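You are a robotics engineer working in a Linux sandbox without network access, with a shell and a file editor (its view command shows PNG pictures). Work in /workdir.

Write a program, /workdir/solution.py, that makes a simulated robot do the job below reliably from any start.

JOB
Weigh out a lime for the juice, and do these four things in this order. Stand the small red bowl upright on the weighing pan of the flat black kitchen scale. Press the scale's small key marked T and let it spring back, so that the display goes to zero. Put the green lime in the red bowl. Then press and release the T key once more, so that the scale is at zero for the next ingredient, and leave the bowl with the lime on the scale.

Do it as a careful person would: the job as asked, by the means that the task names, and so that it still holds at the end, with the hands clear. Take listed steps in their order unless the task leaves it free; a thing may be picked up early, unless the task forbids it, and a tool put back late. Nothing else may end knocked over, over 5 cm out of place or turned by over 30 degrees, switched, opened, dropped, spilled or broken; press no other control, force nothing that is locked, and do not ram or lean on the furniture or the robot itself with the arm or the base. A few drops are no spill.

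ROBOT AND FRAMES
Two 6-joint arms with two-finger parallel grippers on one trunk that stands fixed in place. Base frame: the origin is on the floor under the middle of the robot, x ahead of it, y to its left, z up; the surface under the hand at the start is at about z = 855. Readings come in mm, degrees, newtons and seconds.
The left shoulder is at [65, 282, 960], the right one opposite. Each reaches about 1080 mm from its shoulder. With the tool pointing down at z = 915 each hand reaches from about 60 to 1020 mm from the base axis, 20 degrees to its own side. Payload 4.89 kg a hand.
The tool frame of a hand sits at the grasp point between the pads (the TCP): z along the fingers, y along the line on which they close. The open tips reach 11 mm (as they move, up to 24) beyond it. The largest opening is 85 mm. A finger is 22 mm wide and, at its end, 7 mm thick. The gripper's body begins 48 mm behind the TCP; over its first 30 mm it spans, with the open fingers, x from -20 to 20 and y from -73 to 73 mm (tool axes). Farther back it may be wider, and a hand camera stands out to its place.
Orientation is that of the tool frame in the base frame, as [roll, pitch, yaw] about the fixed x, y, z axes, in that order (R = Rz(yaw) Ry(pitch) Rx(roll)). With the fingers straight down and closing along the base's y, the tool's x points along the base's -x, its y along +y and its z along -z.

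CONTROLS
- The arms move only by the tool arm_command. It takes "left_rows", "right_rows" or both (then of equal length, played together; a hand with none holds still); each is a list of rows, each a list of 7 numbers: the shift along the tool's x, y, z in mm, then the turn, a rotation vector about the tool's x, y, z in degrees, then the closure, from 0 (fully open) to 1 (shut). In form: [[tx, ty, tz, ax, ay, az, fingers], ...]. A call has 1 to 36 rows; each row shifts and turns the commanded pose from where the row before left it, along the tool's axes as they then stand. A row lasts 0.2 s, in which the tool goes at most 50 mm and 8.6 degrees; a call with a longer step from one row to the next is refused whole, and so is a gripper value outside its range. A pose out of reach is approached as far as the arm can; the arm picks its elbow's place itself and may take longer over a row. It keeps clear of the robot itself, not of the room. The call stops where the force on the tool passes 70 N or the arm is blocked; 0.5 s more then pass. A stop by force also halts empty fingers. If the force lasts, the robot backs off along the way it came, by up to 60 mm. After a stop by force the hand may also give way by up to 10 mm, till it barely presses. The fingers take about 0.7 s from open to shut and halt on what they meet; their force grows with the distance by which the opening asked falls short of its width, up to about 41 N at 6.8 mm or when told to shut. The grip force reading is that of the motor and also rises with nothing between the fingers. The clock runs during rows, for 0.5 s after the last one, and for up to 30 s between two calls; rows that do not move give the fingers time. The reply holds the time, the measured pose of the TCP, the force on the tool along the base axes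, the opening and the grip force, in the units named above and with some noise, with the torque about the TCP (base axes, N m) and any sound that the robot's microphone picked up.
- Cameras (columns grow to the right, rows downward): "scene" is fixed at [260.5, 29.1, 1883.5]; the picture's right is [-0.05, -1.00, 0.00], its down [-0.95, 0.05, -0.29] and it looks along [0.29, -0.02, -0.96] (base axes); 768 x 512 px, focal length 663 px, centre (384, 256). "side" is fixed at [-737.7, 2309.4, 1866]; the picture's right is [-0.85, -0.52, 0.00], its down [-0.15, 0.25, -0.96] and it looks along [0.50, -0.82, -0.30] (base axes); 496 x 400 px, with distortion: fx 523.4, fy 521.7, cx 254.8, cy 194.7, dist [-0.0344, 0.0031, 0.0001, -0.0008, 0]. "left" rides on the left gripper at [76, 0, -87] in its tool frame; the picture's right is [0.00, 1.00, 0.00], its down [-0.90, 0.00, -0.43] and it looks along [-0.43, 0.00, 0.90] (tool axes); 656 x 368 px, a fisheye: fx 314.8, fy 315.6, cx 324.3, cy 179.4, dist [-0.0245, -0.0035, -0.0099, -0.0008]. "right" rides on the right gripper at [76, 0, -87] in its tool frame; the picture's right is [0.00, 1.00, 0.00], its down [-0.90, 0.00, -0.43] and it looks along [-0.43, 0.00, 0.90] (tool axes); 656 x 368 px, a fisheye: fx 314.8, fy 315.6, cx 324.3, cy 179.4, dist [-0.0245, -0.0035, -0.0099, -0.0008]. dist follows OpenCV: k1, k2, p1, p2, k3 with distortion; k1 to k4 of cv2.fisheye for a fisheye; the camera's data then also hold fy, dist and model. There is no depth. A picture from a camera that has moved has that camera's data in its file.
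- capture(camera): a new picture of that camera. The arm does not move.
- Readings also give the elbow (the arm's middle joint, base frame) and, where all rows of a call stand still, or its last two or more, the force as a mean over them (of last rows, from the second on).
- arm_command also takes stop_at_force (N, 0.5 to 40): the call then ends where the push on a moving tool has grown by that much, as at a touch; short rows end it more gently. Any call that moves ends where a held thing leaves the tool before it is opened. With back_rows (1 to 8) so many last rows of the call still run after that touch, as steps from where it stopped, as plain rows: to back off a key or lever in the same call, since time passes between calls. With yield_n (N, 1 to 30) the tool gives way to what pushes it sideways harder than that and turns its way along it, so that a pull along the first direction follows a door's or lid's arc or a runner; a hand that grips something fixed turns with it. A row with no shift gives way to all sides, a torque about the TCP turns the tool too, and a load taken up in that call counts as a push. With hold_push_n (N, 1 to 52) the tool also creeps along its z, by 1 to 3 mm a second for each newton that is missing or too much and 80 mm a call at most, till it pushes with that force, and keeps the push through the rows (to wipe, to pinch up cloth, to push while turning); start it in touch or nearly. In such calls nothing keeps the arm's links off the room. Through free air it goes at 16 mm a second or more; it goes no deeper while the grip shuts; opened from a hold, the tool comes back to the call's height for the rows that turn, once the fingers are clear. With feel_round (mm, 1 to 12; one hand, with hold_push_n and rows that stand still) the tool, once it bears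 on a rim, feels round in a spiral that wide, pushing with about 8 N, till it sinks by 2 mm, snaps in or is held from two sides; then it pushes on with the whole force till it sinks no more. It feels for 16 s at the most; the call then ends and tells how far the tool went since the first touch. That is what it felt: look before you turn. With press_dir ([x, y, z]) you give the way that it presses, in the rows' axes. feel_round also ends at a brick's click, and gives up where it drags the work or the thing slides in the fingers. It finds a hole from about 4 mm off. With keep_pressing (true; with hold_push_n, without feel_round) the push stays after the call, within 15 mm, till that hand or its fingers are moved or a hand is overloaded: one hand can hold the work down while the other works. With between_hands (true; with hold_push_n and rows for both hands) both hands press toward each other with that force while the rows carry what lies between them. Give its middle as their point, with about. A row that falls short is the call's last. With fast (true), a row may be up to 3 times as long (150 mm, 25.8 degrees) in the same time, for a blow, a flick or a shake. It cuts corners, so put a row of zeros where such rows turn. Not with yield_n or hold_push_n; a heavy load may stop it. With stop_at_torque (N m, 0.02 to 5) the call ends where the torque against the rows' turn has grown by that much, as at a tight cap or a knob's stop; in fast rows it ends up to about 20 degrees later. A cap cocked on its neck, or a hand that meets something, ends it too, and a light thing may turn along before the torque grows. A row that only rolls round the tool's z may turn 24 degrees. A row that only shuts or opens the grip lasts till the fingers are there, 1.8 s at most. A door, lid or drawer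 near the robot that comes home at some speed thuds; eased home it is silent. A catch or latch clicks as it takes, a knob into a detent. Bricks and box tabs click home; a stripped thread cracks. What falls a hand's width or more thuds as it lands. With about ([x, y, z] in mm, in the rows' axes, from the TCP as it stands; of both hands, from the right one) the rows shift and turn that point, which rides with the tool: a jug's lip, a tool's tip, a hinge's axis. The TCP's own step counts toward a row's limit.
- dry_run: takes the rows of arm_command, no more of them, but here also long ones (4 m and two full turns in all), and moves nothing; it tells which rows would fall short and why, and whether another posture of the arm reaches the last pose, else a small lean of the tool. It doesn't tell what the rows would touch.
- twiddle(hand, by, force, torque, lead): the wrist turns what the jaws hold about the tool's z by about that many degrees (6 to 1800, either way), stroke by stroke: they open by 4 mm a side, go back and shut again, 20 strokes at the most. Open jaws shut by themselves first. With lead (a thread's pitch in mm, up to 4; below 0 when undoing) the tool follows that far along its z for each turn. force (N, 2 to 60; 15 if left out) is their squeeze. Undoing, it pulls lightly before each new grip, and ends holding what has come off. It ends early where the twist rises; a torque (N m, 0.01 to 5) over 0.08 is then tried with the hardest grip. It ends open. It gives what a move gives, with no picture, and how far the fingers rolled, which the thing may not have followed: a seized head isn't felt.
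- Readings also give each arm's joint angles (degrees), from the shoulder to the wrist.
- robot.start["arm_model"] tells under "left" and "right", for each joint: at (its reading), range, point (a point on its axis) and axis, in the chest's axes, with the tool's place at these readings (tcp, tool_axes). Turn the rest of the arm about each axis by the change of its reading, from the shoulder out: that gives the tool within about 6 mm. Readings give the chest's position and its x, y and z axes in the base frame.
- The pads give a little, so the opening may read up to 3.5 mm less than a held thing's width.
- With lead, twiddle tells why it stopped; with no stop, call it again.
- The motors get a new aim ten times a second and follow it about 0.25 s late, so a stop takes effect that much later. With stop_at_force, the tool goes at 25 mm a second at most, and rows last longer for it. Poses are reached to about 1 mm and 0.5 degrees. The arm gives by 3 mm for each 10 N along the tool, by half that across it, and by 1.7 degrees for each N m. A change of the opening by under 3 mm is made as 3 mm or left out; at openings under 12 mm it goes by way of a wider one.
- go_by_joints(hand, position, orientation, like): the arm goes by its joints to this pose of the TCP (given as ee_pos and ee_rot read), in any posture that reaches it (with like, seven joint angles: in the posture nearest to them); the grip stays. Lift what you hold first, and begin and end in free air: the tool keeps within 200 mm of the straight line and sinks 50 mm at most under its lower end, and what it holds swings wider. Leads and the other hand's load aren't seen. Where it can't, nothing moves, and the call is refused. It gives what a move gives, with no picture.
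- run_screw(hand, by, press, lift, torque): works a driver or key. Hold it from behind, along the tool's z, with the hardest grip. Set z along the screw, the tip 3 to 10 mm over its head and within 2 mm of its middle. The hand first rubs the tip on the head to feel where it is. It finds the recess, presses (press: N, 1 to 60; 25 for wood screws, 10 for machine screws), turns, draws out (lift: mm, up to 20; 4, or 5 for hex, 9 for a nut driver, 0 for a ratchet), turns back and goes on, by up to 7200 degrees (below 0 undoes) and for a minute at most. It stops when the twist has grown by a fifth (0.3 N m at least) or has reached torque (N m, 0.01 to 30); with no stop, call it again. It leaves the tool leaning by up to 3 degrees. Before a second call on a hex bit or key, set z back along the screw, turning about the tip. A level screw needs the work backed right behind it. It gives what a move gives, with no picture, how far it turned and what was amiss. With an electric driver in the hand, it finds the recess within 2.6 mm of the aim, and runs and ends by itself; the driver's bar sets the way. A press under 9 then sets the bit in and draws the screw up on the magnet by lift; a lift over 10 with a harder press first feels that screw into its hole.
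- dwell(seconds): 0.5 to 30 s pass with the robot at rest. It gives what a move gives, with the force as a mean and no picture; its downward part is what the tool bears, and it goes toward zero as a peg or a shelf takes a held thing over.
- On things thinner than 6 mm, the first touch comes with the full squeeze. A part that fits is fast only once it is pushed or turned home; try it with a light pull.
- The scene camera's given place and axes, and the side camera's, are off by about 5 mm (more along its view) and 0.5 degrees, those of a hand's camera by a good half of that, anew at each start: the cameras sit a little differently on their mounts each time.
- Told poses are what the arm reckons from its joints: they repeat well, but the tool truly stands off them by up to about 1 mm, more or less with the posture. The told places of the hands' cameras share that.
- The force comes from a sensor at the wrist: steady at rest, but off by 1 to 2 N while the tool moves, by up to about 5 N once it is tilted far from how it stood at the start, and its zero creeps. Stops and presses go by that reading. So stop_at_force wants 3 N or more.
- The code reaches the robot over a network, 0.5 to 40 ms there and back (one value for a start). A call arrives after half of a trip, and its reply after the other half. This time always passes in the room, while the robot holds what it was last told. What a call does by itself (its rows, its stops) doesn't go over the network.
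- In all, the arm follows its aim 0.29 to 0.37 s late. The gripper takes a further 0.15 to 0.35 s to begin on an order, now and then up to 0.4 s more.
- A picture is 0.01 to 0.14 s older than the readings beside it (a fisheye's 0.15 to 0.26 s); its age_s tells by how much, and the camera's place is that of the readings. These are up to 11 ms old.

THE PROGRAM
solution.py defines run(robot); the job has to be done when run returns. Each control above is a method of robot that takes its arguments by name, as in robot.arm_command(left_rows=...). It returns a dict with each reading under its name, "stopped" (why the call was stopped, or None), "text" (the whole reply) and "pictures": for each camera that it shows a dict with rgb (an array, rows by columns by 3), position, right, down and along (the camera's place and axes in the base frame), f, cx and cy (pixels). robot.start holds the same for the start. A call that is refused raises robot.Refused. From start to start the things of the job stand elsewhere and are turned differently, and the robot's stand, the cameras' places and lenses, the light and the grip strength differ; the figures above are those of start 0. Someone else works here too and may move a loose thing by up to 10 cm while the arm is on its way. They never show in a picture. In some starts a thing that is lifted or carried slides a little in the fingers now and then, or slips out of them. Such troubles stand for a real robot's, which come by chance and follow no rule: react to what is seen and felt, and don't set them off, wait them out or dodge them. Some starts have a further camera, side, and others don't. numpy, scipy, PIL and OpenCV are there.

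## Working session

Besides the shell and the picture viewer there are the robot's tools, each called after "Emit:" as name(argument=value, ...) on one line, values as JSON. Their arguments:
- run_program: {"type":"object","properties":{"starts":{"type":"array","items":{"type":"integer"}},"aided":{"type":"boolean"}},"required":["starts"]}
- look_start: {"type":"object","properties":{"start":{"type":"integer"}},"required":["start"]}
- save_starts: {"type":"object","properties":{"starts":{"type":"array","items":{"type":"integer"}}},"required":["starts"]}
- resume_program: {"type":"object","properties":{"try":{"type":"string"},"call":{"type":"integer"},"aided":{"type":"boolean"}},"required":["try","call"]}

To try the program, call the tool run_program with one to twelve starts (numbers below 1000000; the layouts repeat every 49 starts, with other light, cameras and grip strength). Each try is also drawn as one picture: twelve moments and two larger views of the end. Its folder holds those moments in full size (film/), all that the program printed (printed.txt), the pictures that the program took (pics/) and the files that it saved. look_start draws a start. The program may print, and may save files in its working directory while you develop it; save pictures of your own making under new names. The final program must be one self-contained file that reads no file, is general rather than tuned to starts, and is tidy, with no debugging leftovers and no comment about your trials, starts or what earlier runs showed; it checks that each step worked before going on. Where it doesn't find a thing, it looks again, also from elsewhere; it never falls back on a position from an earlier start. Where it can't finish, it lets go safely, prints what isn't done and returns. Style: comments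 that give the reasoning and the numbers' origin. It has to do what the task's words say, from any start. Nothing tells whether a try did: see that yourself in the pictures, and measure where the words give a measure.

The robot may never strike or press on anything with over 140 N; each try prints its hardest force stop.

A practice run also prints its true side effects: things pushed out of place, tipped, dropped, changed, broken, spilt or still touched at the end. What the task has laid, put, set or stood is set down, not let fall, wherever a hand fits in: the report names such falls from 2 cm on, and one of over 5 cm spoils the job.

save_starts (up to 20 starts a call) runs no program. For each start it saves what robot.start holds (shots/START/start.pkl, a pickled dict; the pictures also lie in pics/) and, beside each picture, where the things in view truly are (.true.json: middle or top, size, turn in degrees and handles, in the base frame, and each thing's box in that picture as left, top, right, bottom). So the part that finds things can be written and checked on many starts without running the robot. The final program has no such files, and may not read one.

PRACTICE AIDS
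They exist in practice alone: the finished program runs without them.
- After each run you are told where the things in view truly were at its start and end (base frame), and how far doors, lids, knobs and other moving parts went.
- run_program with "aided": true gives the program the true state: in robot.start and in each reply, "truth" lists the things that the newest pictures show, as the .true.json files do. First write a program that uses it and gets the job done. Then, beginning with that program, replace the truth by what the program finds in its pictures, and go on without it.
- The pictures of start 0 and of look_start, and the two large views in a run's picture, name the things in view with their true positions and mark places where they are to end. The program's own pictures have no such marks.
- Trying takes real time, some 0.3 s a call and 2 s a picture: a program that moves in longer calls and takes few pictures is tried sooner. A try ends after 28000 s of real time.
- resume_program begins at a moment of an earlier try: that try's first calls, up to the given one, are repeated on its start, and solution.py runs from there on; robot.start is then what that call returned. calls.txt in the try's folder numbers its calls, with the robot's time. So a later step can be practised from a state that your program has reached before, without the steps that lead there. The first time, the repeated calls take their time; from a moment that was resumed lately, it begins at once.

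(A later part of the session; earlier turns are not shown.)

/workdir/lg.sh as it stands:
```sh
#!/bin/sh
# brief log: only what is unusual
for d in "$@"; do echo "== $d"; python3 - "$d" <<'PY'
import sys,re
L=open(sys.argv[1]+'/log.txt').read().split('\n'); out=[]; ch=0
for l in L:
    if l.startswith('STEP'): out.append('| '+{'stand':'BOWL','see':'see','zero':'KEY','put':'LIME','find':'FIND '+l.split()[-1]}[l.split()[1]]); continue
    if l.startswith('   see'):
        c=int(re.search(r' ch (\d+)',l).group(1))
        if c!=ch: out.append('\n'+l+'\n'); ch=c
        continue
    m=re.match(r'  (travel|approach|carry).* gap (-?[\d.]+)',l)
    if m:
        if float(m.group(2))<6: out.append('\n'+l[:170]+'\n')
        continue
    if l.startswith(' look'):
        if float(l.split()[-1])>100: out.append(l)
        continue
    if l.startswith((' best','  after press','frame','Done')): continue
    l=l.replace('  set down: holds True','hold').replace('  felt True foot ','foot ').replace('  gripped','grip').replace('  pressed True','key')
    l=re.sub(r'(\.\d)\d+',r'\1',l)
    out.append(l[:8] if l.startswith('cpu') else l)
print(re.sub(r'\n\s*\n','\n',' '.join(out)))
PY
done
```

Emit:
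run_program(starts=[1001,1002,1003,1005,1006,1008,1009,1010,1011,1012,1013,1014])

```text
start 1001: the program ran to its end; ended at 185 s after 96 calls; force stops 0; side effects: none; picture: runs/019_start1001/film.png
truly, at the start (base frame, mm): dip bowl middle [982.0, 442.0, 871.0], turned 33.0 degrees; kitchen scale pan top [748.0, -230.0, 873.0], turned -90.0 degrees; kitchen scale tare button middle [644.0, -285.0, 874.0], slid to -0.0 (shut 0.0, open 2.0); lime middle [771.0, 65.0, 876.0], turned -45.0 degrees; carrot piece middle [646.0, -50.0, 870.0], turned -90.0 degrees; cumin jar middle [800.0, -140.0, 1388.0], turned -142.0 degrees; carrot piece middle [646.0, -10.0, 870.0], turned -90.0 degrees; kitchen scale middle [730.0, -230.0, 864.0], turned -90.0 degrees; anise tea box middle [794.0, -22.0, 1381.0], turned -92.0 degrees; oregano jar middle [793.0, -334.0, 1388.0], turned -130.0 degrees; carrot piece middle [646.0, 30.0, 870.0], turned -90.0 degrees; chilli jar middle [866.0, -205.0, 1388.0], turned -120.0 degrees; cumin jar middle [873.0, -140.0, 1388.0], turned -96.0 degrees; jam cabinet door middle [732.0, -522.0, 1308.0], turned to 0.0 degrees (shut 0.0, open 92.0); spice cabinet door middle [732.0, -246.0, 1550.0], turned to 0.0 degrees (shut 0.0, open 92.0); anise tea box middle [887.0, -23.0, 1381.0], turned -92.0 degrees
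truly, at the end (base frame, mm): dip bowl middle [748.0, -227.0, 889.0], turned -35.0 degrees; kitchen scale pan top [748.0, -230.0, 873.0], turned -90.0 degrees; kitchen scale tare button middle [644.0, -285.0, 874.0], slid to -0.0 (shut 0.0, open 2.0); lime middle [753.0, -228.0, 899.0], turned -104.0 degrees; kitchen scale middle [730.0, -230.0, 864.0], turned -90.0 degrees; carrot piece middle [646.0, -50.0, 870.0], turned -90.0 degrees; carrot piece middle [646.0, -10.0, 870.0], turned -90.0 degrees; carrot piece middle [646.0, 30.0, 870.0], turned -90.0 degrees; cumin jar middle [800.0, -140.0, 1388.0], turned -142.0 degrees; oregano jar middle [793.0, -334.0, 1388.0], turned -130.0 degrees; evaporated milk tin middle [795.0, -566.0, 905.0], turned -154.0 degrees; jam cabinet door middle [732.0, -522.0, 1308.0], turned to 0.0 degrees (shut 0.0, open 92.0); caramel jar middle [794.0, -568.0, 1220.0], turned -108.0 degrees; chilli jar middle [866.0, -205.0, 1388.0], turned -120.0 degrees; skimmer middle [1011.0, -50.0, 1136.0], turned -90.0 degrees; linen drawer middle [777.0, -213.0, 650.0], slid to 0.0 (shut 0.0, open 300.0)
truly, parts that move: kitchen scale tare button slides from 0 (shut) to 2 (open) mm: -0 at the start, -0 to 1.6 on the way, -0 at the end; jam cabinet door turns from 0 (shut) to 92 (open) degrees: 0 at the start, 0 to 0 on the way, 0 at the end; spice cabinet door turns from 0 (shut) to 92 (open) degrees: 0 at the start, 0 to 0 on the way, 0 at the end; blender dial turns from 0 (shut) to 90 (open) degrees: 0 at the start, 0 to 0 on the way, 0 at the end; tea cabinet door turns from 0 (shut) to 92 (open) degrees: 0 at the start, 0 to 0 on the way, 0 at the end; juicer dial turns from 0 (shut) to 60 (open) degrees: 0 at the start, 0 to 0 on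 the way, 0 at the end; linen drawer slides from 0 (shut) to 300 (open) mm: 0 at the start, 0 to 0 on the way, 0 at the end
Done: the bowl with the lime is on the scale, and the display reads 0 g.

start 1002: the program ran to its end; ended at 184 s after 96 calls; force stops 0; side effects: none; picture: runs/019_start1002/film.png
truly, at the start (base frame, mm): dip bowl middle [825.0, 370.0, 871.0], turned -90.0 degrees; kitchen scale pan top [648.0, -280.0, 873.0], turned -90.0 degrees; kitchen scale tare button middle [544.0, -335.0, 874.0], slid to -0.0 (shut 0.0, open 2.0); lime middle [677.0, -112.0, 876.0], turned -159.0 degrees; kitchen scale middle [630.0, -280.0, 864.0], turned -90.0 degrees; cumin jar middle [700.0, -190.0, 1388.0], turned -142.0 degrees; carrot piece middle [546.0, -100.0, 870.0], turned -90.0 degrees; oregano jar middle [692.0, -384.0, 1388.0], turned -130.0 degrees; carrot piece middle [546.0, -60.0, 870.0], turned -90.0 degrees; anise tea box middle [694.0, -72.0, 1381.0], turned -92.0 degrees; wooden spoon middle [708.0, 457.0, 1016.0], turned -90.0 degrees; juicer pusher middle [750.0, 625.0, 1134.0], turned -90.0 degrees; chilli jar middle [766.0, -255.0, 1388.0], turned -120.0 degrees; carrot piece middle [546.0, -20.0, 870.0], turned -90.0 degrees; cumin jar middle [773.0, -190.0, 1388.0], turned -96.0 degrees; juicer dial middle [702.0, 521.0, 925.0], turned to 0.0 degrees (shut 0.0, open 60.0)
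truly, at the end (base frame, mm): dip bowl middle [647.0, -279.0, 889.0], turned -168.0 degrees; kitchen scale pan top [648.0, -280.0, 873.0], turned -90.0 degrees; kitchen scale tare button middle [544.0, -335.0, 874.0], slid to -0.0 (shut 0.0, open 2.0); lime middle [634.0, -269.0, 897.0], turned 104.0 degrees; kitchen scale middle [630.0, -280.0, 864.0], turned -90.0 degrees; blender dial middle [618.0, 148.0, 930.0], turned to 0.0 degrees (shut 0.0, open 90.0); carrot piece middle [546.0, -100.0, 870.0], turned -90.0 degrees; blender jar middle [723.0, 143.0, 1126.0], turned -70.0 degrees; blender lid middle [715.0, 165.0, 1244.0], turned -70.0 degrees; carrot piece middle [546.0, -60.0, 870.0], turned -90.0 degrees; carrot piece middle [546.0, -20.0, 870.0], turned -90.0 degrees; blender base middle [715.0, 165.0, 947.0], turned -80.0 degrees; mug middle [700.0, 251.0, 1389.0], turned -125.0 degrees; herb tea box middle [702.0, 71.0, 1381.0], turned -83.0 degrees; wooden spoon middle [731.0, 422.0, 1000.0], turned -85.0 degrees; wooden turner middle [721.0, 440.0, 1012.0], turned -90.0 degrees
truly, parts that move: kitchen scale tare button slides from 0 (shut) to 2 (open) mm: -0 at the start, -0 to 1.6 on the way, -0 at the end; juicer dial turns from 0 (shut) to 60 (open) degrees: 0 at the start, 0 to 0 on the way, 0 at the end; blender dial turns from 0 (shut) to 90 (open) degrees: 0 at the start, 0 to 0 on the way, 0 at the end; jam cabinet door turns from 0 (shut) to 92 (open) degrees: 0 at the start, 0 to 0 on the way, 0 at the end; linen drawer slides from 0 (shut) to 300 (open) mm: 0 at the start, 0 to 0 on the way, 0 at the end; tin cabinet door turns from 0 (shut) to 92 (open) degrees: 0 at the start, 0 to 0 on the way, 0 at the end
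Done: the bowl with the lime is on the scale, and the display reads 0 g.

start 1003: the program ran to its end; ended at 169 s after 95 calls; force stops 0; side effects: none; picture: runs/019_start1003/film.png
truly, at the start (base frame, mm): dip bowl middle [926.0, 340.0, 871.0], turned 72.0 degrees; kitchen scale pan top [698.0, -330.0, 873.0], turned -90.0 degrees; kitchen scale tare button middle [594.0, -385.0, 874.0], slid to -0.0 (shut 0.0, open 2.0); lime middle [701.0, -176.0, 876.0], turned 75.0 degrees; carrot piece middle [596.0, -150.0, 870.0], turned -90.0 degrees; carrot piece middle [596.0, -110.0, 870.0], turned -90.0 degrees; kitchen scale middle [680.0, -330.0, 864.0], turned -90.0 degrees; chilli jar middle [746.0, -308.0, 1388.0], turned -97.0 degrees; cumin jar middle [750.0, -240.0, 1388.0], turned -142.0 degrees; carrot piece middle [596.0, -70.0, 870.0], turned -90.0 degrees; anise tea box middle [744.0, -122.0, 1381.0], turned -92.0 degrees; oregano jar middle [743.0, -434.0, 1388.0], turned -130.0 degrees; plate cabinet door middle [682.0, 824.0, 1308.0], turned to 0.0 degrees (shut 0.0, open 92.0); juicer pusher middle [800.0, 575.0, 1134.0], turned -90.0 degrees; chilli jar middle [816.0, -305.0, 1388.0], turned -120.0 degrees; sweets packet middle [796.0, 574.0, 1234.0], turned -80.0 degrees
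truly, at the end (base frame, mm): dip bowl middle [698.0, -330.0, 889.0], turned 1.0 degrees; kitchen scale pan top [698.0, -330.0, 873.0], turned -90.0 degrees; kitchen scale tare button middle [594.0, -385.0, 874.0], slid to -0.0 (shut 0.0, open 2.0); lime middle [693.0, -313.0, 897.0], turned 26.0 degrees; kitchen scale middle [680.0, -330.0, 864.0], turned -90.0 degrees; carrot piece middle [596.0, -150.0, 870.0], turned -90.0 degrees; carrot piece middle [596.0, -110.0, 870.0], turned -90.0 degrees; carrot piece middle [596.0, -70.0, 870.0], turned -90.0 degrees; chilli jar middle [746.0, -308.0, 1388.0], turned -97.0 degrees; cumin jar middle [750.0, -240.0, 1388.0], turned -142.0 degrees; oregano jar middle [743.0, -434.0, 1388.0], turned -130.0 degrees; blender dial middle [667.0, 98.0, 930.0], turned to 0.0 degrees (shut 0.0, open 90.0); chilli jar middle [816.0, -305.0, 1388.0], turned -120.0 degrees; skimmer middle [961.0, -150.0, 1136.0], turned -90.0 degrees; jam cabinet door middle [682.0, -622.0, 1308.0], turned to 0.0 degrees (shut 0.0, open 92.0); turmeric jar middle [825.0, -370.0, 1388.0], turned -32.0 degrees
truly, parts that move: kitchen scale tare button slides from 0 (shut) to 2 (open) mm: -0 at the start, -0 to 1.6 on the way, -0 at the end; plate cabinet door turns from 0 (shut) to 92 (open) degrees: 0 at the start, 0 to 0 on the way, 0 at the end; juicer dial turns from 0 (shut) to 60 (open) degrees: 0 at the start, 0 to 0 on the way, 0 at the end; blender dial turns from 0 (shut) to 90 (open) degrees: 0 at the start, 0 to 0 on the way, 0 at the end; jam cabinet door turns from 0 (shut) to 92 (open) degrees: 0 at the start, 0 to 0 on the way, 0 at the end; linen drawer slides from 0 (shut) to 300 (open) mm: 0 at the start, 0 to 0 on the way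, 0 at the end; tin cabinet door turns from 0 (shut) to 92 (open) degrees: 0 at the start, 0 to 0 on the way, 0 at the end
Done: the bowl with the lime is on the scale, and the display reads 0 g.

start 1005: the program ran to its end; ended at 168 s after 95 calls; force stops 0; side effects: none; picture: runs/019_start1005/film.png
truly, at the start (base frame, mm): dip bowl middle [875.0, 320.0, 871.0], turned -90.0 degrees; kitchen scale pan top [698.0, -330.0, 873.0], turned -90.0 degrees; kitchen scale tare button middle [594.0, -385.0, 874.0], slid to -0.0 (shut 0.0, open 2.0); lime middle [671.0, -136.0, 876.0], turned -3.0 degrees; wooden turner middle [771.0, 390.0, 1012.0], turned -90.0 degrees; wooden spoon middle [758.0, 407.0, 1016.0], turned -90.0 degrees; wooden spoon middle [781.0, 372.0, 1000.0], turned -85.0 degrees; blender jar middle [773.0, 93.0, 1126.0], turned -70.0 degrees; blender lid middle [765.0, 115.0, 1244.0], turned -70.0 degrees; carrot piece middle [596.0, -150.0, 870.0], turned -90.0 degrees; kitchen scale middle [680.0, -330.0, 864.0], turned -90.0 degrees; blender dial middle [668.0, 98.0, 930.0], turned to 0.0 degrees (shut 0.0, open 90.0); carrot piece middle [596.0, -110.0, 870.0], turned -90.0 degrees; mug middle [743.0, 310.0, 1391.0], turned -115.0 degrees; utensil holder middle [772.0, 390.0, 940.0], turned -90.0 degrees; mug middle [750.0, 201.0, 1389.0], turned -125.0 degrees
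truly, at the end (base frame, mm): dip bowl middle [697.0, -329.0, 889.0], turned -161.0 degrees; kitchen scale pan top [698.0, -330.0, 873.0], turned -90.0 degrees; kitchen scale tare button middle [594.0, -385.0, 874.0], slid to -0.0 (shut 0.0, open 2.0); lime middle [683.0, -319.0, 897.0], turned -84.0 degrees; kitchen scale middle [680.0, -330.0, 864.0], turned -90.0 degrees; carrot piece middle [596.0, -150.0, 870.0], turned -90.0 degrees; carrot piece middle [596.0, -110.0, 870.0], turned -90.0 degrees; carrot piece middle [596.0, -70.0, 870.0], turned -90.0 degrees; blender dial middle [668.0, 98.0, 930.0], turned to 0.0 degrees (shut 0.0, open 90.0); blender jar middle [773.0, 93.0, 1126.0], turned -70.0 degrees; blender lid middle [765.0, 115.0, 1244.0], turned -70.0 degrees; evaporated milk tin middle [745.0, -666.0, 905.0], turned -154.0 degrees; blender base middle [765.0, 115.0, 947.0], turned -80.0 degrees; jam cabinet door middle [682.0, -623.0, 1308.0], turned to 0.0 degrees (shut 0.0, open 92.0); caramel jar middle [744.0, -668.0, 1220.0], turned -108.0 degrees; skimmer middle [960.0, -150.0, 1136.0], turned -90.0 degrees
truly, parts that move: kitchen scale tare button slides from 0 (shut) to 2 (open) mm: -0 at the start, -0 to 1.6 on the way, -0 at the end; blender dial turns from 0 (shut) to 90 (open) degrees: 0 at the start, 0 to 0 on the way, 0 at the end; juicer dial turns from 0 (shut) to 60 (open) degrees: 0 at the start, 0 to 0 on the way, 0 at the end; jam cabinet door turns from 0 (shut) to 92 (open) degrees: 0 at the start, 0 to 0 on the way, 0 at the end; linen drawer slides from 0 (shut) to 300 (open) mm: 0 at the start, 0 to 0 on the way, 0 at the end; tin cabinet door turns from 0 (shut) to 92 (open) degrees: 0 at the start, 0 to 0 on the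 way, 0 at the end
Done: the bowl with the lime is on the scale, and the display reads 0 g.

start 1006: the program ran to its end; ended at 172 s after 95 calls; force stops 0; side effects: none; picture: runs/019_start1006/film.png
truly, at the start (base frame, mm): dip bowl middle [915.0, 382.0, 871.0], turned -109.0 degrees; kitchen scale pan top [698.0, -280.0, 873.0], turned -90.0 degrees; kitchen scale tare button middle [594.0, -335.0, 874.0], slid to -0.0 (shut 0.0, open 2.0); lime middle [703.0, 5.0, 876.0], turned 145.0 degrees; blender lid middle [765.0, 165.0, 1244.0], turned -70.0 degrees; blender jar middle [773.0, 143.0, 1126.0], turned -70.0 degrees; kitchen scale middle [680.0, -280.0, 864.0], turned -90.0 degrees; carrot piece middle [596.0, -100.0, 870.0], turned -90.0 degrees; blender dial middle [668.0, 148.0, 930.0], turned to 0.0 degrees (shut 0.0, open 90.0); mug middle [750.0, 251.0, 1389.0], turned -125.0 degrees; carrot piece middle [596.0, -60.0, 870.0], turned -90.0 degrees; wooden turner middle [771.0, 440.0, 1012.0], turned -90.0 degrees; mug middle [743.0, 360.0, 1391.0], turned -115.0 degrees; wooden spoon middle [781.0, 422.0, 1000.0], turned -85.0 degrees; blender base middle [765.0, 165.0, 947.0], turned -80.0 degrees; wooden spoon middle [758.0, 457.0, 1016.0], turned -90.0 degrees
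truly, at the end (base frame, mm): dip bowl middle [699.0, -280.0, 889.0], turned -176.0 degrees; kitchen scale pan top [698.0, -280.0, 873.0], turned -90.0 degrees; kitchen scale tare button middle [594.0, -335.0, 874.0], slid to -0.0 (shut 0.0, open 2.0); lime middle [684.0, -272.0, 897.0], turned 79.0 degrees; kitchen scale middle [680.0, -280.0, 864.0], turned -90.0 degrees; carrot piece middle [596.0, -100.0, 870.0], turned -90.0 degrees; carrot piece middle [596.0, -60.0, 870.0], turned -90.0 degrees; evaporated milk tin middle [744.0, -514.0, 905.0], turned -80.0 degrees; jam jar middle [744.0, -513.0, 1227.0], turned -123.0 degrees; carrot piece middle [596.0, -20.0, 870.0], turned -90.0 degrees; chilli jar middle [746.0, -258.0, 1388.0], turned -97.0 degrees; cumin jar middle [750.0, -190.0, 1388.0], turned -142.0 degrees; jam jar middle [853.0, -518.0, 1227.0], turned -72.0 degrees; skimmer middle [960.0, -100.0, 1136.0], turned -90.0 degrees; jam cabinet door middle [682.0, -573.0, 1308.0], turned to 0.0 degrees (shut 0.0, open 92.0); evaporated milk tin middle [745.0, -616.0, 905.0], turned -154.0 degrees
truly, parts that move: kitchen scale tare button slides from 0 (shut) to 2 (open) mm: -0 at the start, -0 to 1.5 on the way, -0 at the end; blender dial turns from 0 (shut) to 90 (open) degrees: 0 at the start, 0 to 0 on the way, 0 at the end; juicer dial turns from 0 (shut) to 60 (open) degrees: 0 at the start, 0 to 0 on the way, 0 at the end; jam cabinet door turns from 0 (shut) to 92 (open) degrees: 0 at the start, 0 to 0 on the way, 0 at the end; linen drawer slides from 0 (shut) to 300 (open) mm: 0 at the start, 0 to 0 on the way, 0 at the end
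Done: the bowl with the lime is on the scale, and the display reads 0 g.

start 1008: the program ran to its end; ended at 169 s after 91 calls; force stops 0; side effects: none; picture: runs/019_start1008/film.png
truly, at the start (base frame, mm): dip bowl middle [906.0, 393.0, 871.0], turned 46.0 degrees; kitchen scale pan top [698.0, -280.0, 873.0], turned -90.0 degrees; kitchen scale tare button middle [594.0, -335.0, 874.0], slid to -0.0 (shut 0.0, open 2.0); lime middle [690.0, -136.0, 876.0], turned -113.0 degrees; carrot piece middle [596.0, -100.0, 870.0], turned -90.0 degrees; carrot piece middle [596.0, -60.0, 870.0], turned -90.0 degrees; kitchen scale middle [680.0, -280.0, 864.0], turned -90.0 degrees; cumin jar middle [750.0, -190.0, 1388.0], turned -142.0 degrees; chilli jar middle [746.0, -258.0, 1388.0], turned -97.0 degrees; carrot piece middle [596.0, -20.0, 870.0], turned -90.0 degrees; turmeric jar middle [751.0, -317.0, 1388.0], turned -52.0 degrees; anise tea box middle [744.0, -72.0, 1381.0], turned -92.0 degrees; oregano jar middle [742.0, -384.0, 1388.0], turned -130.0 degrees; jam jar middle [744.0, -513.0, 1227.0], turned -123.0 degrees; chilli jar middle [816.0, -255.0, 1388.0], turned -120.0 degrees; cumin jar middle [823.0, -190.0, 1388.0], turned -96.0 degrees
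truly, at the end (base frame, mm): dip bowl middle [696.0, -278.0, 889.0], turned -23.0 degrees; kitchen scale pan top [698.0, -280.0, 873.0], turned -90.0 degrees; kitchen scale tare button middle [594.0, -335.0, 874.0], slid to -0.0 (shut 0.0, open 2.0); lime middle [679.0, -273.0, 897.0], turned -158.0 degrees; kitchen scale middle [680.0, -280.0, 864.0], turned -90.0 degrees; carrot piece middle [596.0, -100.0, 870.0], turned -90.0 degrees; carrot piece middle [596.0, -60.0, 870.0], turned -90.0 degrees; evaporated milk tin middle [744.0, -514.0, 905.0], turned -80.0 degrees; carrot piece middle [596.0, -20.0, 870.0], turned -90.0 degrees; blender dial middle [668.0, 148.0, 930.0], turned to 0.0 degrees (shut 0.0, open 90.0); jam jar middle [744.0, -513.0, 1227.0], turned -123.0 degrees; blender jar middle [773.0, 143.0, 1126.0], turned -70.0 degrees; blender lid middle [765.0, 165.0, 1244.0], turned -70.0 degrees; chilli jar middle [746.0, -258.0, 1388.0], turned -97.0 degrees; turmeric jar middle [751.0, -317.0, 1388.0], turned -52.0 degrees; evaporated milk tin middle [859.0, -515.0, 905.0], turned -89.0 degrees
truly, parts that move: kitchen scale tare button slides from 0 (shut) to 2 (open) mm: -0 at the start, -0 to 1.6 on the way, -0 at the end; juicer dial turns from 0 (shut) to 60 (open) degrees: 0 at the start, 0 to 0 on the way, 0 at the end; plate cabinet door turns from 0 (shut) to 92 (open) degrees: 0 at the start, 0 to 0 on the way, 0 at the end; blender dial turns from 0 (shut) to 90 (open) degrees: 0 at the start, 0 to 0 on the way, 0 at the end; jam cabinet door turns from 0 (shut) to 92 (open) degrees: 0 at the start, 0 to 0 on the way, 0 at the end; linen drawer slides from 0 (shut) to 300 (open) mm: 0 at the start, 0 to 0 on the way, 0 at the end
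Done: the bowl with the lime is on the scale, and the display reads 0 g.

start 1009: the program ran to its end; ended at 163 s after 94 calls; force stops 0; side effects: none; picture: runs/019_start1009/film.png
truly, at the start (base frame, mm): dip bowl middle [875.0, 320.0, 871.0], turned -90.0 degrees; kitchen scale pan top [698.0, -330.0, 873.0], turned -90.0 degrees; kitchen scale tare button middle [594.0, -385.0, 874.0], slid to -0.0 (shut 0.0, open 2.0); lime middle [673.0, -199.0, 876.0], turned 25.0 degrees; carrot piece middle [596.0, -150.0, 870.0], turned -90.0 degrees; blender jar middle [773.0, 93.0, 1126.0], turned -70.0 degrees; carrot piece middle [596.0, -110.0, 870.0], turned -90.0 degrees; blender dial middle [668.0, 98.0, 930.0], turned to 0.0 degrees (shut 0.0, open 90.0); blender lid middle [765.0, 115.0, 1244.0], turned -70.0 degrees; carrot piece middle [596.0, -70.0, 870.0], turned -90.0 degrees; kitchen scale middle [680.0, -330.0, 864.0], turned -90.0 degrees; wooden turner middle [771.0, 390.0, 1012.0], turned -90.0 degrees; blender base middle [765.0, 115.0, 947.0], turned -80.0 degrees; wooden spoon middle [781.0, 372.0, 1000.0], turned -85.0 degrees; wooden spoon middle [758.0, 407.0, 1016.0], turned -90.0 degrees; mug middle [750.0, 201.0, 1389.0], turned -125.0 degrees
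truly, at the end (base frame, mm): dip bowl middle [697.0, -328.0, 889.0], turned -156.0 degrees; kitchen scale pan top [698.0, -330.0, 873.0], turned -90.0 degrees; kitchen scale tare button middle [594.0, -385.0, 874.0], slid to -0.0 (shut 0.0, open 2.0); lime middle [696.0, -311.0, 897.0], turned 26.0 degrees; kitchen scale middle [680.0, -330.0, 864.0], turned -90.0 degrees; carrot piece middle [596.0, -150.0, 870.0], turned -90.0 degrees; carrot piece middle [596.0, -110.0, 870.0], turned -90.0 degrees; carrot piece middle [596.0, -70.0, 870.0], turned -90.0 degrees; blender dial middle [668.0, 98.0, 930.0], turned to 0.0 degrees (shut 0.0, open 90.0); chilli jar middle [746.0, -308.0, 1388.0], turned -97.0 degrees; turmeric jar middle [751.0, -367.0, 1388.0], turned -52.0 degrees; oregano jar middle [742.0, -434.0, 1388.0], turned -130.0 degrees; evaporated milk tin middle [745.0, -666.0, 905.0], turned -154.0 degrees; jam cabinet door middle [682.0, -623.0, 1308.0], turned to 0.0 degrees (shut 0.0, open 92.0); chilli jar middle [816.0, -305.0, 1388.0], turned -120.0 degrees; caramel jar middle [744.0, -668.0, 1220.0], turned -108.0 degrees
truly, parts that move: kitchen scale tare button slides from 0 (shut) to 2 (open) mm: -0 at the start, -0 to 1.5 on the way, -0 at the end; blender dial turns from 0 (shut) to 90 (open) degrees: 0 at the start, 0 to 0 on the way, 0 at the end; juicer dial turns from 0 (shut) to 60 (open) degrees: 0 at the start, 0 to 0 on the way, 0 at the end; jam cabinet door turns from 0 (shut) to 92 (open) degrees: 0 at the start, 0 to 0 on the way, 0 at the end; linen drawer slides from 0 (shut) to 300 (open) mm: 0 at the start, 0 to 0 on the way, 0 at the end; tin cabinet door turns from 0 (shut) to 92 (open) degrees: 0 at the start, 0 to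 0 on the way, 0 at the end
Done: the bowl with the lime is on the scale, and the display reads 0 g.

start 1010: the program ran to its end; ended at 175 s after 95 calls; force stops 0; side effects: none; picture: runs/019_start1010/film.png
truly, at the start (base frame, mm): dip bowl middle [875.0, 370.0, 871.0], turned -90.0 degrees; kitchen scale pan top [698.0, -280.0, 873.0], turned -90.0 degrees; kitchen scale tare button middle [594.0, -335.0, 874.0], slid to -0.0 (shut 0.0, open 2.0); lime middle [710.0, 1.0, 876.0], turned 20.0 degrees; carrot piece middle [596.0, -100.0, 870.0], turned -90.0 degrees; kitchen scale middle [680.0, -280.0, 864.0], turned -90.0 degrees; carrot piece middle [596.0, -60.0, 870.0], turned -90.0 degrees; blender lid middle [765.0, 165.0, 1244.0], turned -70.0 degrees; blender jar middle [773.0, 143.0, 1126.0], turned -70.0 degrees; carrot piece middle [596.0, -20.0, 870.0], turned -90.0 degrees; blender dial middle [668.0, 148.0, 930.0], turned to 0.0 degrees (shut 0.0, open 90.0); mug middle [750.0, 251.0, 1389.0], turned -125.0 degrees; wooden turner middle [771.0, 440.0, 1012.0], turned -90.0 degrees; mug middle [743.0, 360.0, 1391.0], turned -115.0 degrees; wooden spoon middle [758.0, 457.0, 1016.0], turned -90.0 degrees; wooden spoon middle [781.0, 422.0, 1000.0], turned -85.0 degrees
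truly, at the end (base frame, mm): dip bowl middle [699.0, -276.0, 889.0], turned -158.0 degrees; kitchen scale pan top [698.0, -280.0, 873.0], turned -90.0 degrees; kitchen scale tare button middle [594.0, -335.0, 874.0], slid to -0.0 (shut 0.0, open 2.0); lime middle [695.0, -260.0, 897.0], turned -41.0 degrees; kitchen scale middle [680.0, -280.0, 864.0], turned -90.0 degrees; carrot piece middle [596.0, -100.0, 870.0], turned -90.0 degrees; blender dial middle [668.0, 148.0, 930.0], turned to 0.0 degrees (shut 0.0, open 90.0); carrot piece middle [596.0, -60.0, 870.0], turned -90.0 degrees; blender jar middle [773.0, 143.0, 1126.0], turned -70.0 degrees; blender lid middle [765.0, 165.0, 1244.0], turned -70.0 degrees; carrot piece middle [596.0, -20.0, 870.0], turned -90.0 degrees; wooden turner middle [771.0, 440.0, 1012.0], turned -90.0 degrees; wooden spoon middle [781.0, 422.0, 1000.0], turned -85.0 degrees; wooden spoon middle [758.0, 457.0, 1016.0], turned -89.0 degrees; blender base middle [765.0, 165.0, 947.0], turned -80.0 degrees; mug middle [750.0, 251.0, 1389.0], turned -125.0 degrees
truly, parts that move: kitchen scale tare button slides from 0 (shut) to 2 (open) mm: -0 at the start, -0 to 1.6 on the way, -0 at the end; blender dial turns from 0 (shut) to 90 (open) degrees: 0 at the start, 0 to 0 on the way, 0 at the end; juicer dial turns from 0 (shut) to 60 (open) degrees: 0 at the start, 0 to 0 on the way, 0 at the end; jam cabinet door turns from 0 (shut) to 92 (open) degrees: 0 at the start, 0 to 0 on the way, 0 at the end; linen drawer slides from 0 (shut) to 300 (open) mm: 0 at the start, 0 to 0 on the way, 0 at the end
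Done: the bowl with the lime is on the scale, and the display reads 0 g.

start 1011: the program ran to its end; ended at 167 s after 93 calls; force stops 0; side effects: none; picture: runs/019_start1011/film.png
truly, at the start (base frame, mm): dip bowl middle [866.0, 393.0, 871.0], turned 16.0 degrees; kitchen scale pan top [648.0, -280.0, 873.0], turned -90.0 degrees; kitchen scale tare button middle [544.0, -335.0, 874.0], slid to -0.0 (shut 0.0, open 2.0); lime middle [639.0, -101.0, 876.0], turned 107.0 degrees; cumin jar middle [700.0, -190.0, 1388.0], turned -142.0 degrees; carrot piece middle [546.0, -100.0, 870.0], turned -90.0 degrees; anise tea box middle [694.0, -72.0, 1381.0], turned -92.0 degrees; carrot piece middle [546.0, -60.0, 870.0], turned -90.0 degrees; kitchen scale middle [630.0, -280.0, 864.0], turned -90.0 degrees; turmeric jar middle [701.0, -317.0, 1388.0], turned -52.0 degrees; carrot piece middle [546.0, -20.0, 870.0], turned -90.0 degrees; cumin jar middle [773.0, -190.0, 1388.0], turned -96.0 degrees; chilli jar middle [766.0, -255.0, 1388.0], turned -120.0 degrees; oregano jar middle [693.0, -384.0, 1388.0], turned -130.0 degrees; anise tea box middle [787.0, -73.0, 1381.0], turned -92.0 degrees; juicer pusher middle [750.0, 625.0, 1134.0], turned -90.0 degrees
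truly, at the end (base frame, mm): dip bowl middle [646.0, -282.0, 889.0], turned -57.0 degrees; kitchen scale pan top [648.0, -280.0, 873.0], turned -90.0 degrees; kitchen scale tare button middle [544.0, -335.0, 874.0], slid to -0.0 (shut 0.0, open 2.0); lime middle [630.0, -274.0, 897.0], turned 51.0 degrees; kitchen scale middle [630.0, -280.0, 864.0], turned -90.0 degrees; carrot piece middle [546.0, -100.0, 870.0], turned -90.0 degrees; blender dial middle [617.0, 148.0, 930.0], turned to 0.0 degrees (shut 0.0, open 90.0); blender jar middle [723.0, 143.0, 1126.0], turned -70.0 degrees; blender lid middle [715.0, 165.0, 1244.0], turned -70.0 degrees; carrot piece middle [546.0, -60.0, 870.0], turned -90.0 degrees; carrot piece middle [546.0, -20.0, 870.0], turned -90.0 degrees; blender base middle [715.0, 165.0, 947.0], turned -80.0 degrees; mug middle [700.0, 251.0, 1389.0], turned -125.0 degrees; herb tea box middle [702.0, 71.0, 1381.0], turned -83.0 degrees; wooden spoon middle [731.0, 422.0, 1000.0], turned -85.0 degrees; wooden turner middle [720.0, 440.0, 1012.0], turned -90.0 degrees
truly, parts that move: kitchen scale tare button slides from 0 (shut) to 2 (open) mm: -0 at the start, -0 to 1.6 on the way, -0 at the end; juicer dial turns from 0 (shut) to 60 (open) degrees: 0 at the start, 0 to 0 on the way, 0 at the end; blender dial turns from 0 (shut) to 90 (open) degrees: 0 at the start, 0 to 0 on the way, 0 at the end; jam cabinet door turns from 0 (shut) to 92 (open) degrees: 0 at the start, 0 to 0 on the way, 0 at the end; linen drawer slides from 0 (shut) to 300 (open) mm: 0 at the start, 0 to 0 on the way, 0 at the end; tin cabinet door turns from 0 (shut) to 92 (open) degrees: 0 at the start, 0 to 0 on the way, 0 at the end
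Done: the bowl with the lime is on the scale, and the display reads 0 g.

start 1012: the program ran to its end; ended at 183 s after 101 calls; force stops 0; side effects: none; picture: runs/019_start1012/film.png
truly, at the start (base frame, mm): dip bowl middle [890.0, 454.0, 871.0], turned -29.0 degrees; kitchen scale pan top [698.0, -230.0, 873.0], turned -90.0 degrees; kitchen scale tare button middle [594.0, -285.0, 874.0], slid to -0.0 (shut 0.0, open 2.0); lime middle [678.0, -60.0, 876.0], turned -145.0 degrees; kitchen scale middle [680.0, -230.0, 864.0], turned -90.0 degrees; carrot piece middle [596.0, -50.0, 870.0], turned -90.0 degrees; carrot piece middle [596.0, -10.0, 870.0], turned -90.0 degrees; blender lid middle [765.0, 215.0, 1244.0], turned -70.0 degrees; blender jar middle [773.0, 193.0, 1126.0], turned -70.0 degrees; carrot piece middle [596.0, 30.0, 870.0], turned -90.0 degrees; blender dial middle [668.0, 198.0, 930.0], turned to 0.0 degrees (shut 0.0, open 90.0); herb tea box middle [752.0, 121.0, 1381.0], turned -83.0 degrees; mug middle [750.0, 301.0, 1389.0], turned -125.0 degrees; chilli jar middle [746.0, -208.0, 1388.0], turned -97.0 degrees; blender base middle [765.0, 215.0, 947.0], turned -80.0 degrees; anise tea box middle [744.0, -22.0, 1381.0], turned -92.0 degrees
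truly, at the end (base frame, mm): dip bowl middle [696.0, -232.0, 889.0], turned -115.0 degrees; kitchen scale pan top [698.0, -230.0, 873.0], turned -90.0 degrees; kitchen scale tare button middle [594.0, -285.0, 874.0], slid to -0.0 (shut 0.0, open 2.0); lime middle [684.0, -218.0, 898.0], turned -168.0 degrees; kitchen scale middle [680.0, -230.0, 864.0], turned -90.0 degrees; carrot piece middle [596.0, -50.0, 870.0], turned -90.0 degrees; blender dial middle [668.0, 198.0, 930.0], turned to 0.0 degrees (shut 0.0, open 90.0); blender jar middle [773.0, 193.0, 1126.0], turned -70.0 degrees; carrot piece middle [596.0, -10.0, 870.0], turned -90.0 degrees; blender lid middle [765.0, 215.0, 1244.0], turned -70.0 degrees; carrot piece middle [596.0, 30.0, 870.0], turned -90.0 degrees; blender base middle [765.0, 215.0, 947.0], turned -80.0 degrees; mug middle [750.0, 301.0, 1389.0], turned -125.0 degrees; wooden turner middle [771.0, 490.0, 1012.0], turned -90.0 degrees; wooden spoon middle [781.0, 472.0, 1000.0], turned -85.0 degrees; wooden spoon middle [758.0, 507.0, 1016.0], turned -89.0 degrees
truly, parts that move: kitchen scale tare button slides from 0 (shut) to 2 (open) mm: -0 at the start, -0 to 1.6 on the way, -0 at the end; blender dial turns from 0 (shut) to 90 (open) degrees: 0 at the start, 0 to 0 on the way, 0 at the end; tea cabinet door turns from 0 (shut) to 92 (open) degrees: 0 at the start, 0 to 0 on the way, 0 at the end; jam cabinet door turns from 0 (shut) to 92 (open) degrees: 0 at the start, 0 to 0 on the way, 0 at the end; juicer dial turns from 0 (shut) to 60 (open) degrees: 0 at the start, 0 to 0 on the way, 0 at the end; linen drawer slides from 0 (shut) to 300 (open) mm: 0 at the start, 0 to 0 on the way, 0 at the end
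Done: the bowl with the lime is on the scale, and the display reads 0 g.

start 1013: the program ran to its end; ended at 208 s after 109 calls; force stops 0; side effects: none; picture: runs/019_start1013/film.png
truly, at the start (base frame, mm): dip bowl middle [875.0, 370.0, 871.0], turned -90.0 degrees; kitchen scale pan top [698.0, -280.0, 873.0], turned -90.0 degrees; kitchen scale tare button middle [594.0, -335.0, 874.0], slid to -0.0 (shut 0.0, open 2.0); lime middle [721.0, 23.0, 876.0], turned -106.0 degrees; wooden turner middle [771.0, 440.0, 1012.0], turned -90.0 degrees; wooden spoon middle [758.0, 457.0, 1016.0], turned -90.0 degrees; wooden spoon middle [781.0, 422.0, 1000.0], turned -85.0 degrees; carrot piece middle [596.0, -100.0, 870.0], turned -90.0 degrees; utensil holder middle [772.0, 440.0, 940.0], turned -90.0 degrees; blender jar middle [773.0, 143.0, 1126.0], turned -70.0 degrees; carrot piece middle [596.0, -60.0, 870.0], turned -90.0 degrees; kitchen scale middle [680.0, -280.0, 864.0], turned -90.0 degrees; juicer dial middle [752.0, 521.0, 925.0], turned to 0.0 degrees (shut 0.0, open 60.0); blender lid middle [765.0, 165.0, 1244.0], turned -70.0 degrees; blender dial middle [668.0, 148.0, 930.0], turned to 0.0 degrees (shut 0.0, open 90.0); carrot piece middle [596.0, -20.0, 870.0], turned -90.0 degrees
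truly, at the end (base frame, mm): dip bowl middle [696.0, -280.0, 889.0], turned 179.0 degrees; kitchen scale pan top [698.0, -280.0, 873.0], turned -90.0 degrees; kitchen scale tare button middle [594.0, -335.0, 874.0], slid to -0.0 (shut 0.0, open 2.0); lime middle [694.0, -280.0, 898.0], turned -49.0 degrees; kitchen scale middle [680.0, -280.0, 864.0], turned -90.0 degrees; carrot piece middle [596.0, -100.0, 870.0], turned -90.0 degrees; carrot piece middle [596.0, -60.0, 870.0], turned -90.0 degrees; carrot piece middle [596.0, -20.0, 870.0], turned -90.0 degrees; blender dial middle [668.0, 148.0, 930.0], turned to 0.0 degrees (shut 0.0, open 90.0); blender jar middle [773.0, 143.0, 1126.0], turned -70.0 degrees; blender lid middle [765.0, 165.0, 1244.0], turned -70.0 degrees; oregano jar middle [742.0, -384.0, 1388.0], turned -130.0 degrees; cumin jar middle [750.0, -190.0, 1388.0], turned -142.0 degrees; evaporated milk tin middle [745.0, -616.0, 905.0], turned -154.0 degrees; jam cabinet door middle [682.0, -573.0, 1308.0], turned to 0.0 degrees (shut 0.0, open 92.0); caramel jar middle [744.0, -618.0, 1220.0], turned -108.0 degrees
truly, parts that move: kitchen scale tare button slides from 0 (shut) to 2 (open) mm: -0 at the start, -0 to 1.6 on the way, -0 at the end; juicer dial turns from 0 (shut) to 60 (open) degrees: 0 at the start, 0 to 0 on the way, 0 at the end; blender dial turns from 0 (shut) to 90 (open) degrees: 0 at the start, 0 to 0 on the way, 0 at the end; jam cabinet door turns from 0 (shut) to 92 (open) degrees: 0 at the start, 0 to 0 on the way, 0 at the end; linen drawer slides from 0 (shut) to 300 (open) mm: 0 at the start, 0 to 0 on the way, 0 at the end
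Done: the bowl with the lime is on the scale, and the display reads 0 g.

start 1014: the program ran to its end; ended at 192 s after 96 calls; force stops 0; side effects: none; picture: runs/019_start1014/film.png
truly, at the start (base frame, mm): dip bowl middle [867.0, 386.0, 871.0], turned -117.0 degrees; kitchen scale pan top [648.0, -280.0, 873.0], turned -90.0 degrees; kitchen scale tare button middle [544.0, -335.0, 874.0], slid to -0.0 (shut 0.0, open 2.0); lime middle [661.0, -22.0, 876.0], turned -96.0 degrees; carrot piece middle [546.0, -100.0, 870.0], turned -90.0 degrees; carrot piece middle [546.0, -60.0, 870.0], turned -90.0 degrees; carrot piece middle [546.0, -20.0, 870.0], turned -90.0 degrees; kitchen scale middle [630.0, -280.0, 864.0], turned -90.0 degrees; blender dial middle [617.0, 148.0, 930.0], turned to 0.0 degrees (shut 0.0, open 90.0); blender jar middle [723.0, 143.0, 1126.0], turned -70.0 degrees; chilli jar middle [696.0, -258.0, 1388.0], turned -97.0 degrees; skimmer middle [911.0, -100.0, 1136.0], turned -90.0 degrees; wooden turner middle [720.0, 440.0, 1012.0], turned -90.0 degrees; juicer dial middle [702.0, 521.0, 925.0], turned to 0.0 degrees (shut 0.0, open 60.0); plate cabinet door middle [632.0, 874.0, 1308.0], turned to 0.0 degrees (shut 0.0, open 92.0); juicer middle [729.0, 617.0, 1015.0], turned -70.0 degrees
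truly, at the end (base frame, mm): dip bowl middle [646.0, -280.0, 889.0], turned 169.0 degrees; kitchen scale pan top [648.0, -280.0, 873.0], turned -90.0 degrees; kitchen scale tare button middle [544.0, -335.0, 874.0], slid to -0.0 (shut 0.0, open 2.0); lime middle [633.0, -267.0, 898.0], turned -156.0 degrees; kitchen scale middle [630.0, -280.0, 864.0], turned -90.0 degrees; carrot piece middle [546.0, -100.0, 870.0], turned -90.0 degrees; carrot piece middle [546.0, -60.0, 870.0], turned -90.0 degrees; blender dial middle [617.0, 148.0, 930.0], turned to 0.0 degrees (shut 0.0, open 90.0); carrot piece middle [546.0, -20.0, 870.0], turned -90.0 degrees; blender jar middle [723.0, 143.0, 1126.0], turned -70.0 degrees; jam jar middle [694.0, -513.0, 1227.0], turned -123.0 degrees; blender base middle [715.0, 165.0, 947.0], turned -80.0 degrees; chilli jar middle [696.0, -258.0, 1388.0], turned -97.0 degrees; wooden turner middle [720.0, 440.0, 1012.0], turned -90.0 degrees; wooden spoon middle [731.0, 422.0, 1000.0], turned -85.0 degrees; evaporated milk tin middle [695.0, -616.0, 905.0], turned -154.0 degrees
truly, parts that move: kitchen scale tare button slides from 0 (shut) to 2 (open) mm: -0 at the start, -0 to 1.5 on the way, -0 at the end; blender dial turns from 0 (shut) to 90 (open) degrees: 0 at the start, 0 to 0 on the way, 0 at the end; juicer dial turns from 0 (shut) to 60 (open) degrees: 0 at the start, 0 to 0 on the way, 0 at the end; plate cabinet door turns from 0 (shut) to 92 (open) degrees: 0 at the start, 0 to 0 on the way, 0 at the end; jam cabinet door turns from 0 (shut) to 92 (open) degrees: 0 at the start, 0 to 0 on the way, 0 at the end; linen drawer slides from 0 (shut) to 300 (open) mm: 0 at the start, 0 to 0 on the way, 0 at the end; tin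 cabinet door turns from 0 (shut) to 92 (open) degrees: 0 at the start, 0 to 0 on the way, 0 at the end
Done: the bowl with the lime is on the scale, and the display reads 0 g.
```

```bash
cd /workdir; ./lg.sh runs/019_*
```

```text
== runs/019_start1001
| BOWL  pinch left [212.  35.   9.   1.   6.] gap 15.4 grip bowl 6.0 hold 6.0 foot 18.5 | see | KEY key -2.6 | see | LIME grip lime 36.3 hold 36.3 foot 15.9 | see | KEY key -2.8 | see cpu 33 { 
== runs/019_start1002
| BOWL  pinch left [222.  62.  12.   1.   9.] gap 20.3 grip bowl 4.8 hold 4.8 foot 18.5 | see | KEY key -1.8 | see 
  travel left gap 5.3 len 397 room 5 at 0/101 joints [49. 70. 11. 81. 90. 49.]
 | LIME grip lime 36.4 hold 36.4 foot 23.3 
   see 19 r bl68,444 BO-1,0 br193,563 ho75,719 ju102,903 LI-15,11 SC-20,0 Z False ch 1 c 2
 | see | KEY key -2.3 | see cpu 27 { 
== runs/019_start1003
| BOWL  pinch left [214.  37.  12.   1.   6.] gap 15.5 grip bowl 6.4 hold 6.4 foot 18.3 | see | KEY key -1.6 | see | LIME grip lime 36.0 hold 36.0 foot 23.4 
   see 19 r bl65,445 BO-1,-1 br190,565 ho71,720 ju97,903 LI-6,17 SC-21,-1 Z False ch 1 c 2
 | see | KEY key -2.6 | see cpu 23 { 
== runs/019_start1005
| BOWL  pinch left [227.  62.  18.   1.   9.] gap 19.8 grip bowl 5.9 hold 5.9 foot 18.8 | see | KEY key -2.7 | see | LIME grip lime 36.5 hold 36.5 foot 23.7 
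   see 19 r bl68,446 BO1,0 br193,564 ho74,720 ju101,903 LI-14,13 SC-19,0 Z False ch 1 c 1
 | see | KEY key -2.1 | see cpu 25 { 
== runs/019_start1006
| BOWL  pinch left [203.  49.   0.   1.  10.] gap 15.9 grip bowl 4.5 hold 4.0 foot 18.4 | see | KEY key -2.6 | see | LIME grip lime 36.8 hold 36.8 foot 23.3 
   see 19 r bl69,444 BO4,-2 br194,563 ho75,718 ju184,923 LI-13,6 SC-18,-1 Z None ch 1 c 2
 | see | KEY key -1.5 | see cpu 23 { 
== runs/019_start1008
| BOWL  pinch left [250.  62.  45.   1.   8.] gap 15.6 grip bowl 4.6 hold 4.6 foot 18.0 | see | KEY key -2.7 | see | LIME grip lime 35.0 hold 35.0 foot 23.1 
   see 18 r bl66,446 BO-2,2 br191,566 ho72,720 ju100,904 LI-18,8 SC-19,0 Z False ch 1 c 2
 | see | KEY key -3.2 | see cpu 27 { 
== runs/019_start1009

   see 1 r BL69,453 bo178,659 br196,574 LI-26,140 SC-19,9 Z True ch 2 c 1
 | BOWL  pinch left [227.  62.  18.   1.   9.] gap 19.9 grip bowl 6.0 hold 5.2 foot 18.7 | see | KEY key -1.5 | see | LIME grip lime 35.2 hold 35.2 foot 23.7 
   see 19 r bl68,454 BO1,10 br193,574 ho75,729 ju102,912 LI-3,29 SC-18,9 Z False ch 3 c 1
 | see | KEY key -2.1 | see cpu 24 { 
== runs/019_start1010
| BOWL  pinch left [218.  62.  11.   1.  10.] gap 19.2 grip bowl 3.2 hold 3.2 foot 18.1 | see | KEY key -1.3 | see | LIME grip lime 36.0 hold 36.0 foot 23.2 
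   see 19 r bl68,439 BO0,-6 br193,557 ho75,713 ju103,897 LI-6,15 SC-20,-7 Z False ch 1 c 1
 | see | KEY key -1.7 | see cpu 25 { 
== runs/019_start1011
| BOWL  pinch left [248.  62.  42.   1.   5.] gap 15.1 grip bowl 5.6 hold 5.6 foot 17.3 | see | KEY key -2.3 | see | LIME grip lime 35.2 hold 35.2 foot 23.4 
   see 19 r bl66,446 BO-1,-2 br191,565 ho72,720 ju99,904 LI-16,7 SC-18,0 Z False ch 1 c 2
 | see | KEY key -2.7 | see cpu 26 { 
== runs/019_start1012
| BOWL  pinch left [260.  62.  40.  -1.   8.] gap 17.0 grip bowl 7.2 hold 6.7 foot 19.5 | see | KEY key -2.6 | see | LIME grip lime 36.5 hold 36.5 foot 25.1 
   see 21 r bl64,445 BO-4,-4 br188,565 ho70,719 ju95,903 LI-15,11 SC-21,-1 Z None ch 1 c 2
 | see | KEY key -2.3 | see cpu 25 { 
== runs/019_start1013
| BOWL  pinch left [218.  62.  11.   1.  10.] gap 19.2 
   see 8 l bl66,444 BO208,729 BR193,563 ho75,719 ju102,903 li23,302 sc-20,-1 Z None ch 1 c 1
 | BOWL  pinch left [278.  62.  53.   1.   7.] gap 13.1 grip bowl 7.6 hold 7.2 foot 18.9 | see | KEY key -3.0 | see | LIME grip lime 36.7 hold 36.4 foot 22.9 | see | KEY key -2.8 | see cpu 34 { 
== runs/019_start1014
| BOWL  pinch left [198.  47.  -7.   1.   9.] gap 15.1 
  carry bowl left end 28.0 gap 4.2 worst 36 Box#9 4 at 0/385 ball hand[-28.  -8.  21.] K[180. 682.  37.]
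  pinch left [220.  43.  17.   1.   7.] gap 16.2 grip bowl 4.0 hold 4.0 foot 18.2 | see | KEY key -1.8 | see 
  travel left gap 5.8 len 401 room 6 at 0/102 joints [49. 70. 11. 81. 90. 48.]
 | LIME grip lime 36.3 hold 36.3 foot 23.6 
   see 19 r bl69,446 BO4,0 br194,566 ho75,721 ju101,905 LI-10,13 SC-15,0 Z None ch 1 c 2
 | see | KEY key -3.1 | see cpu 38 { 
```

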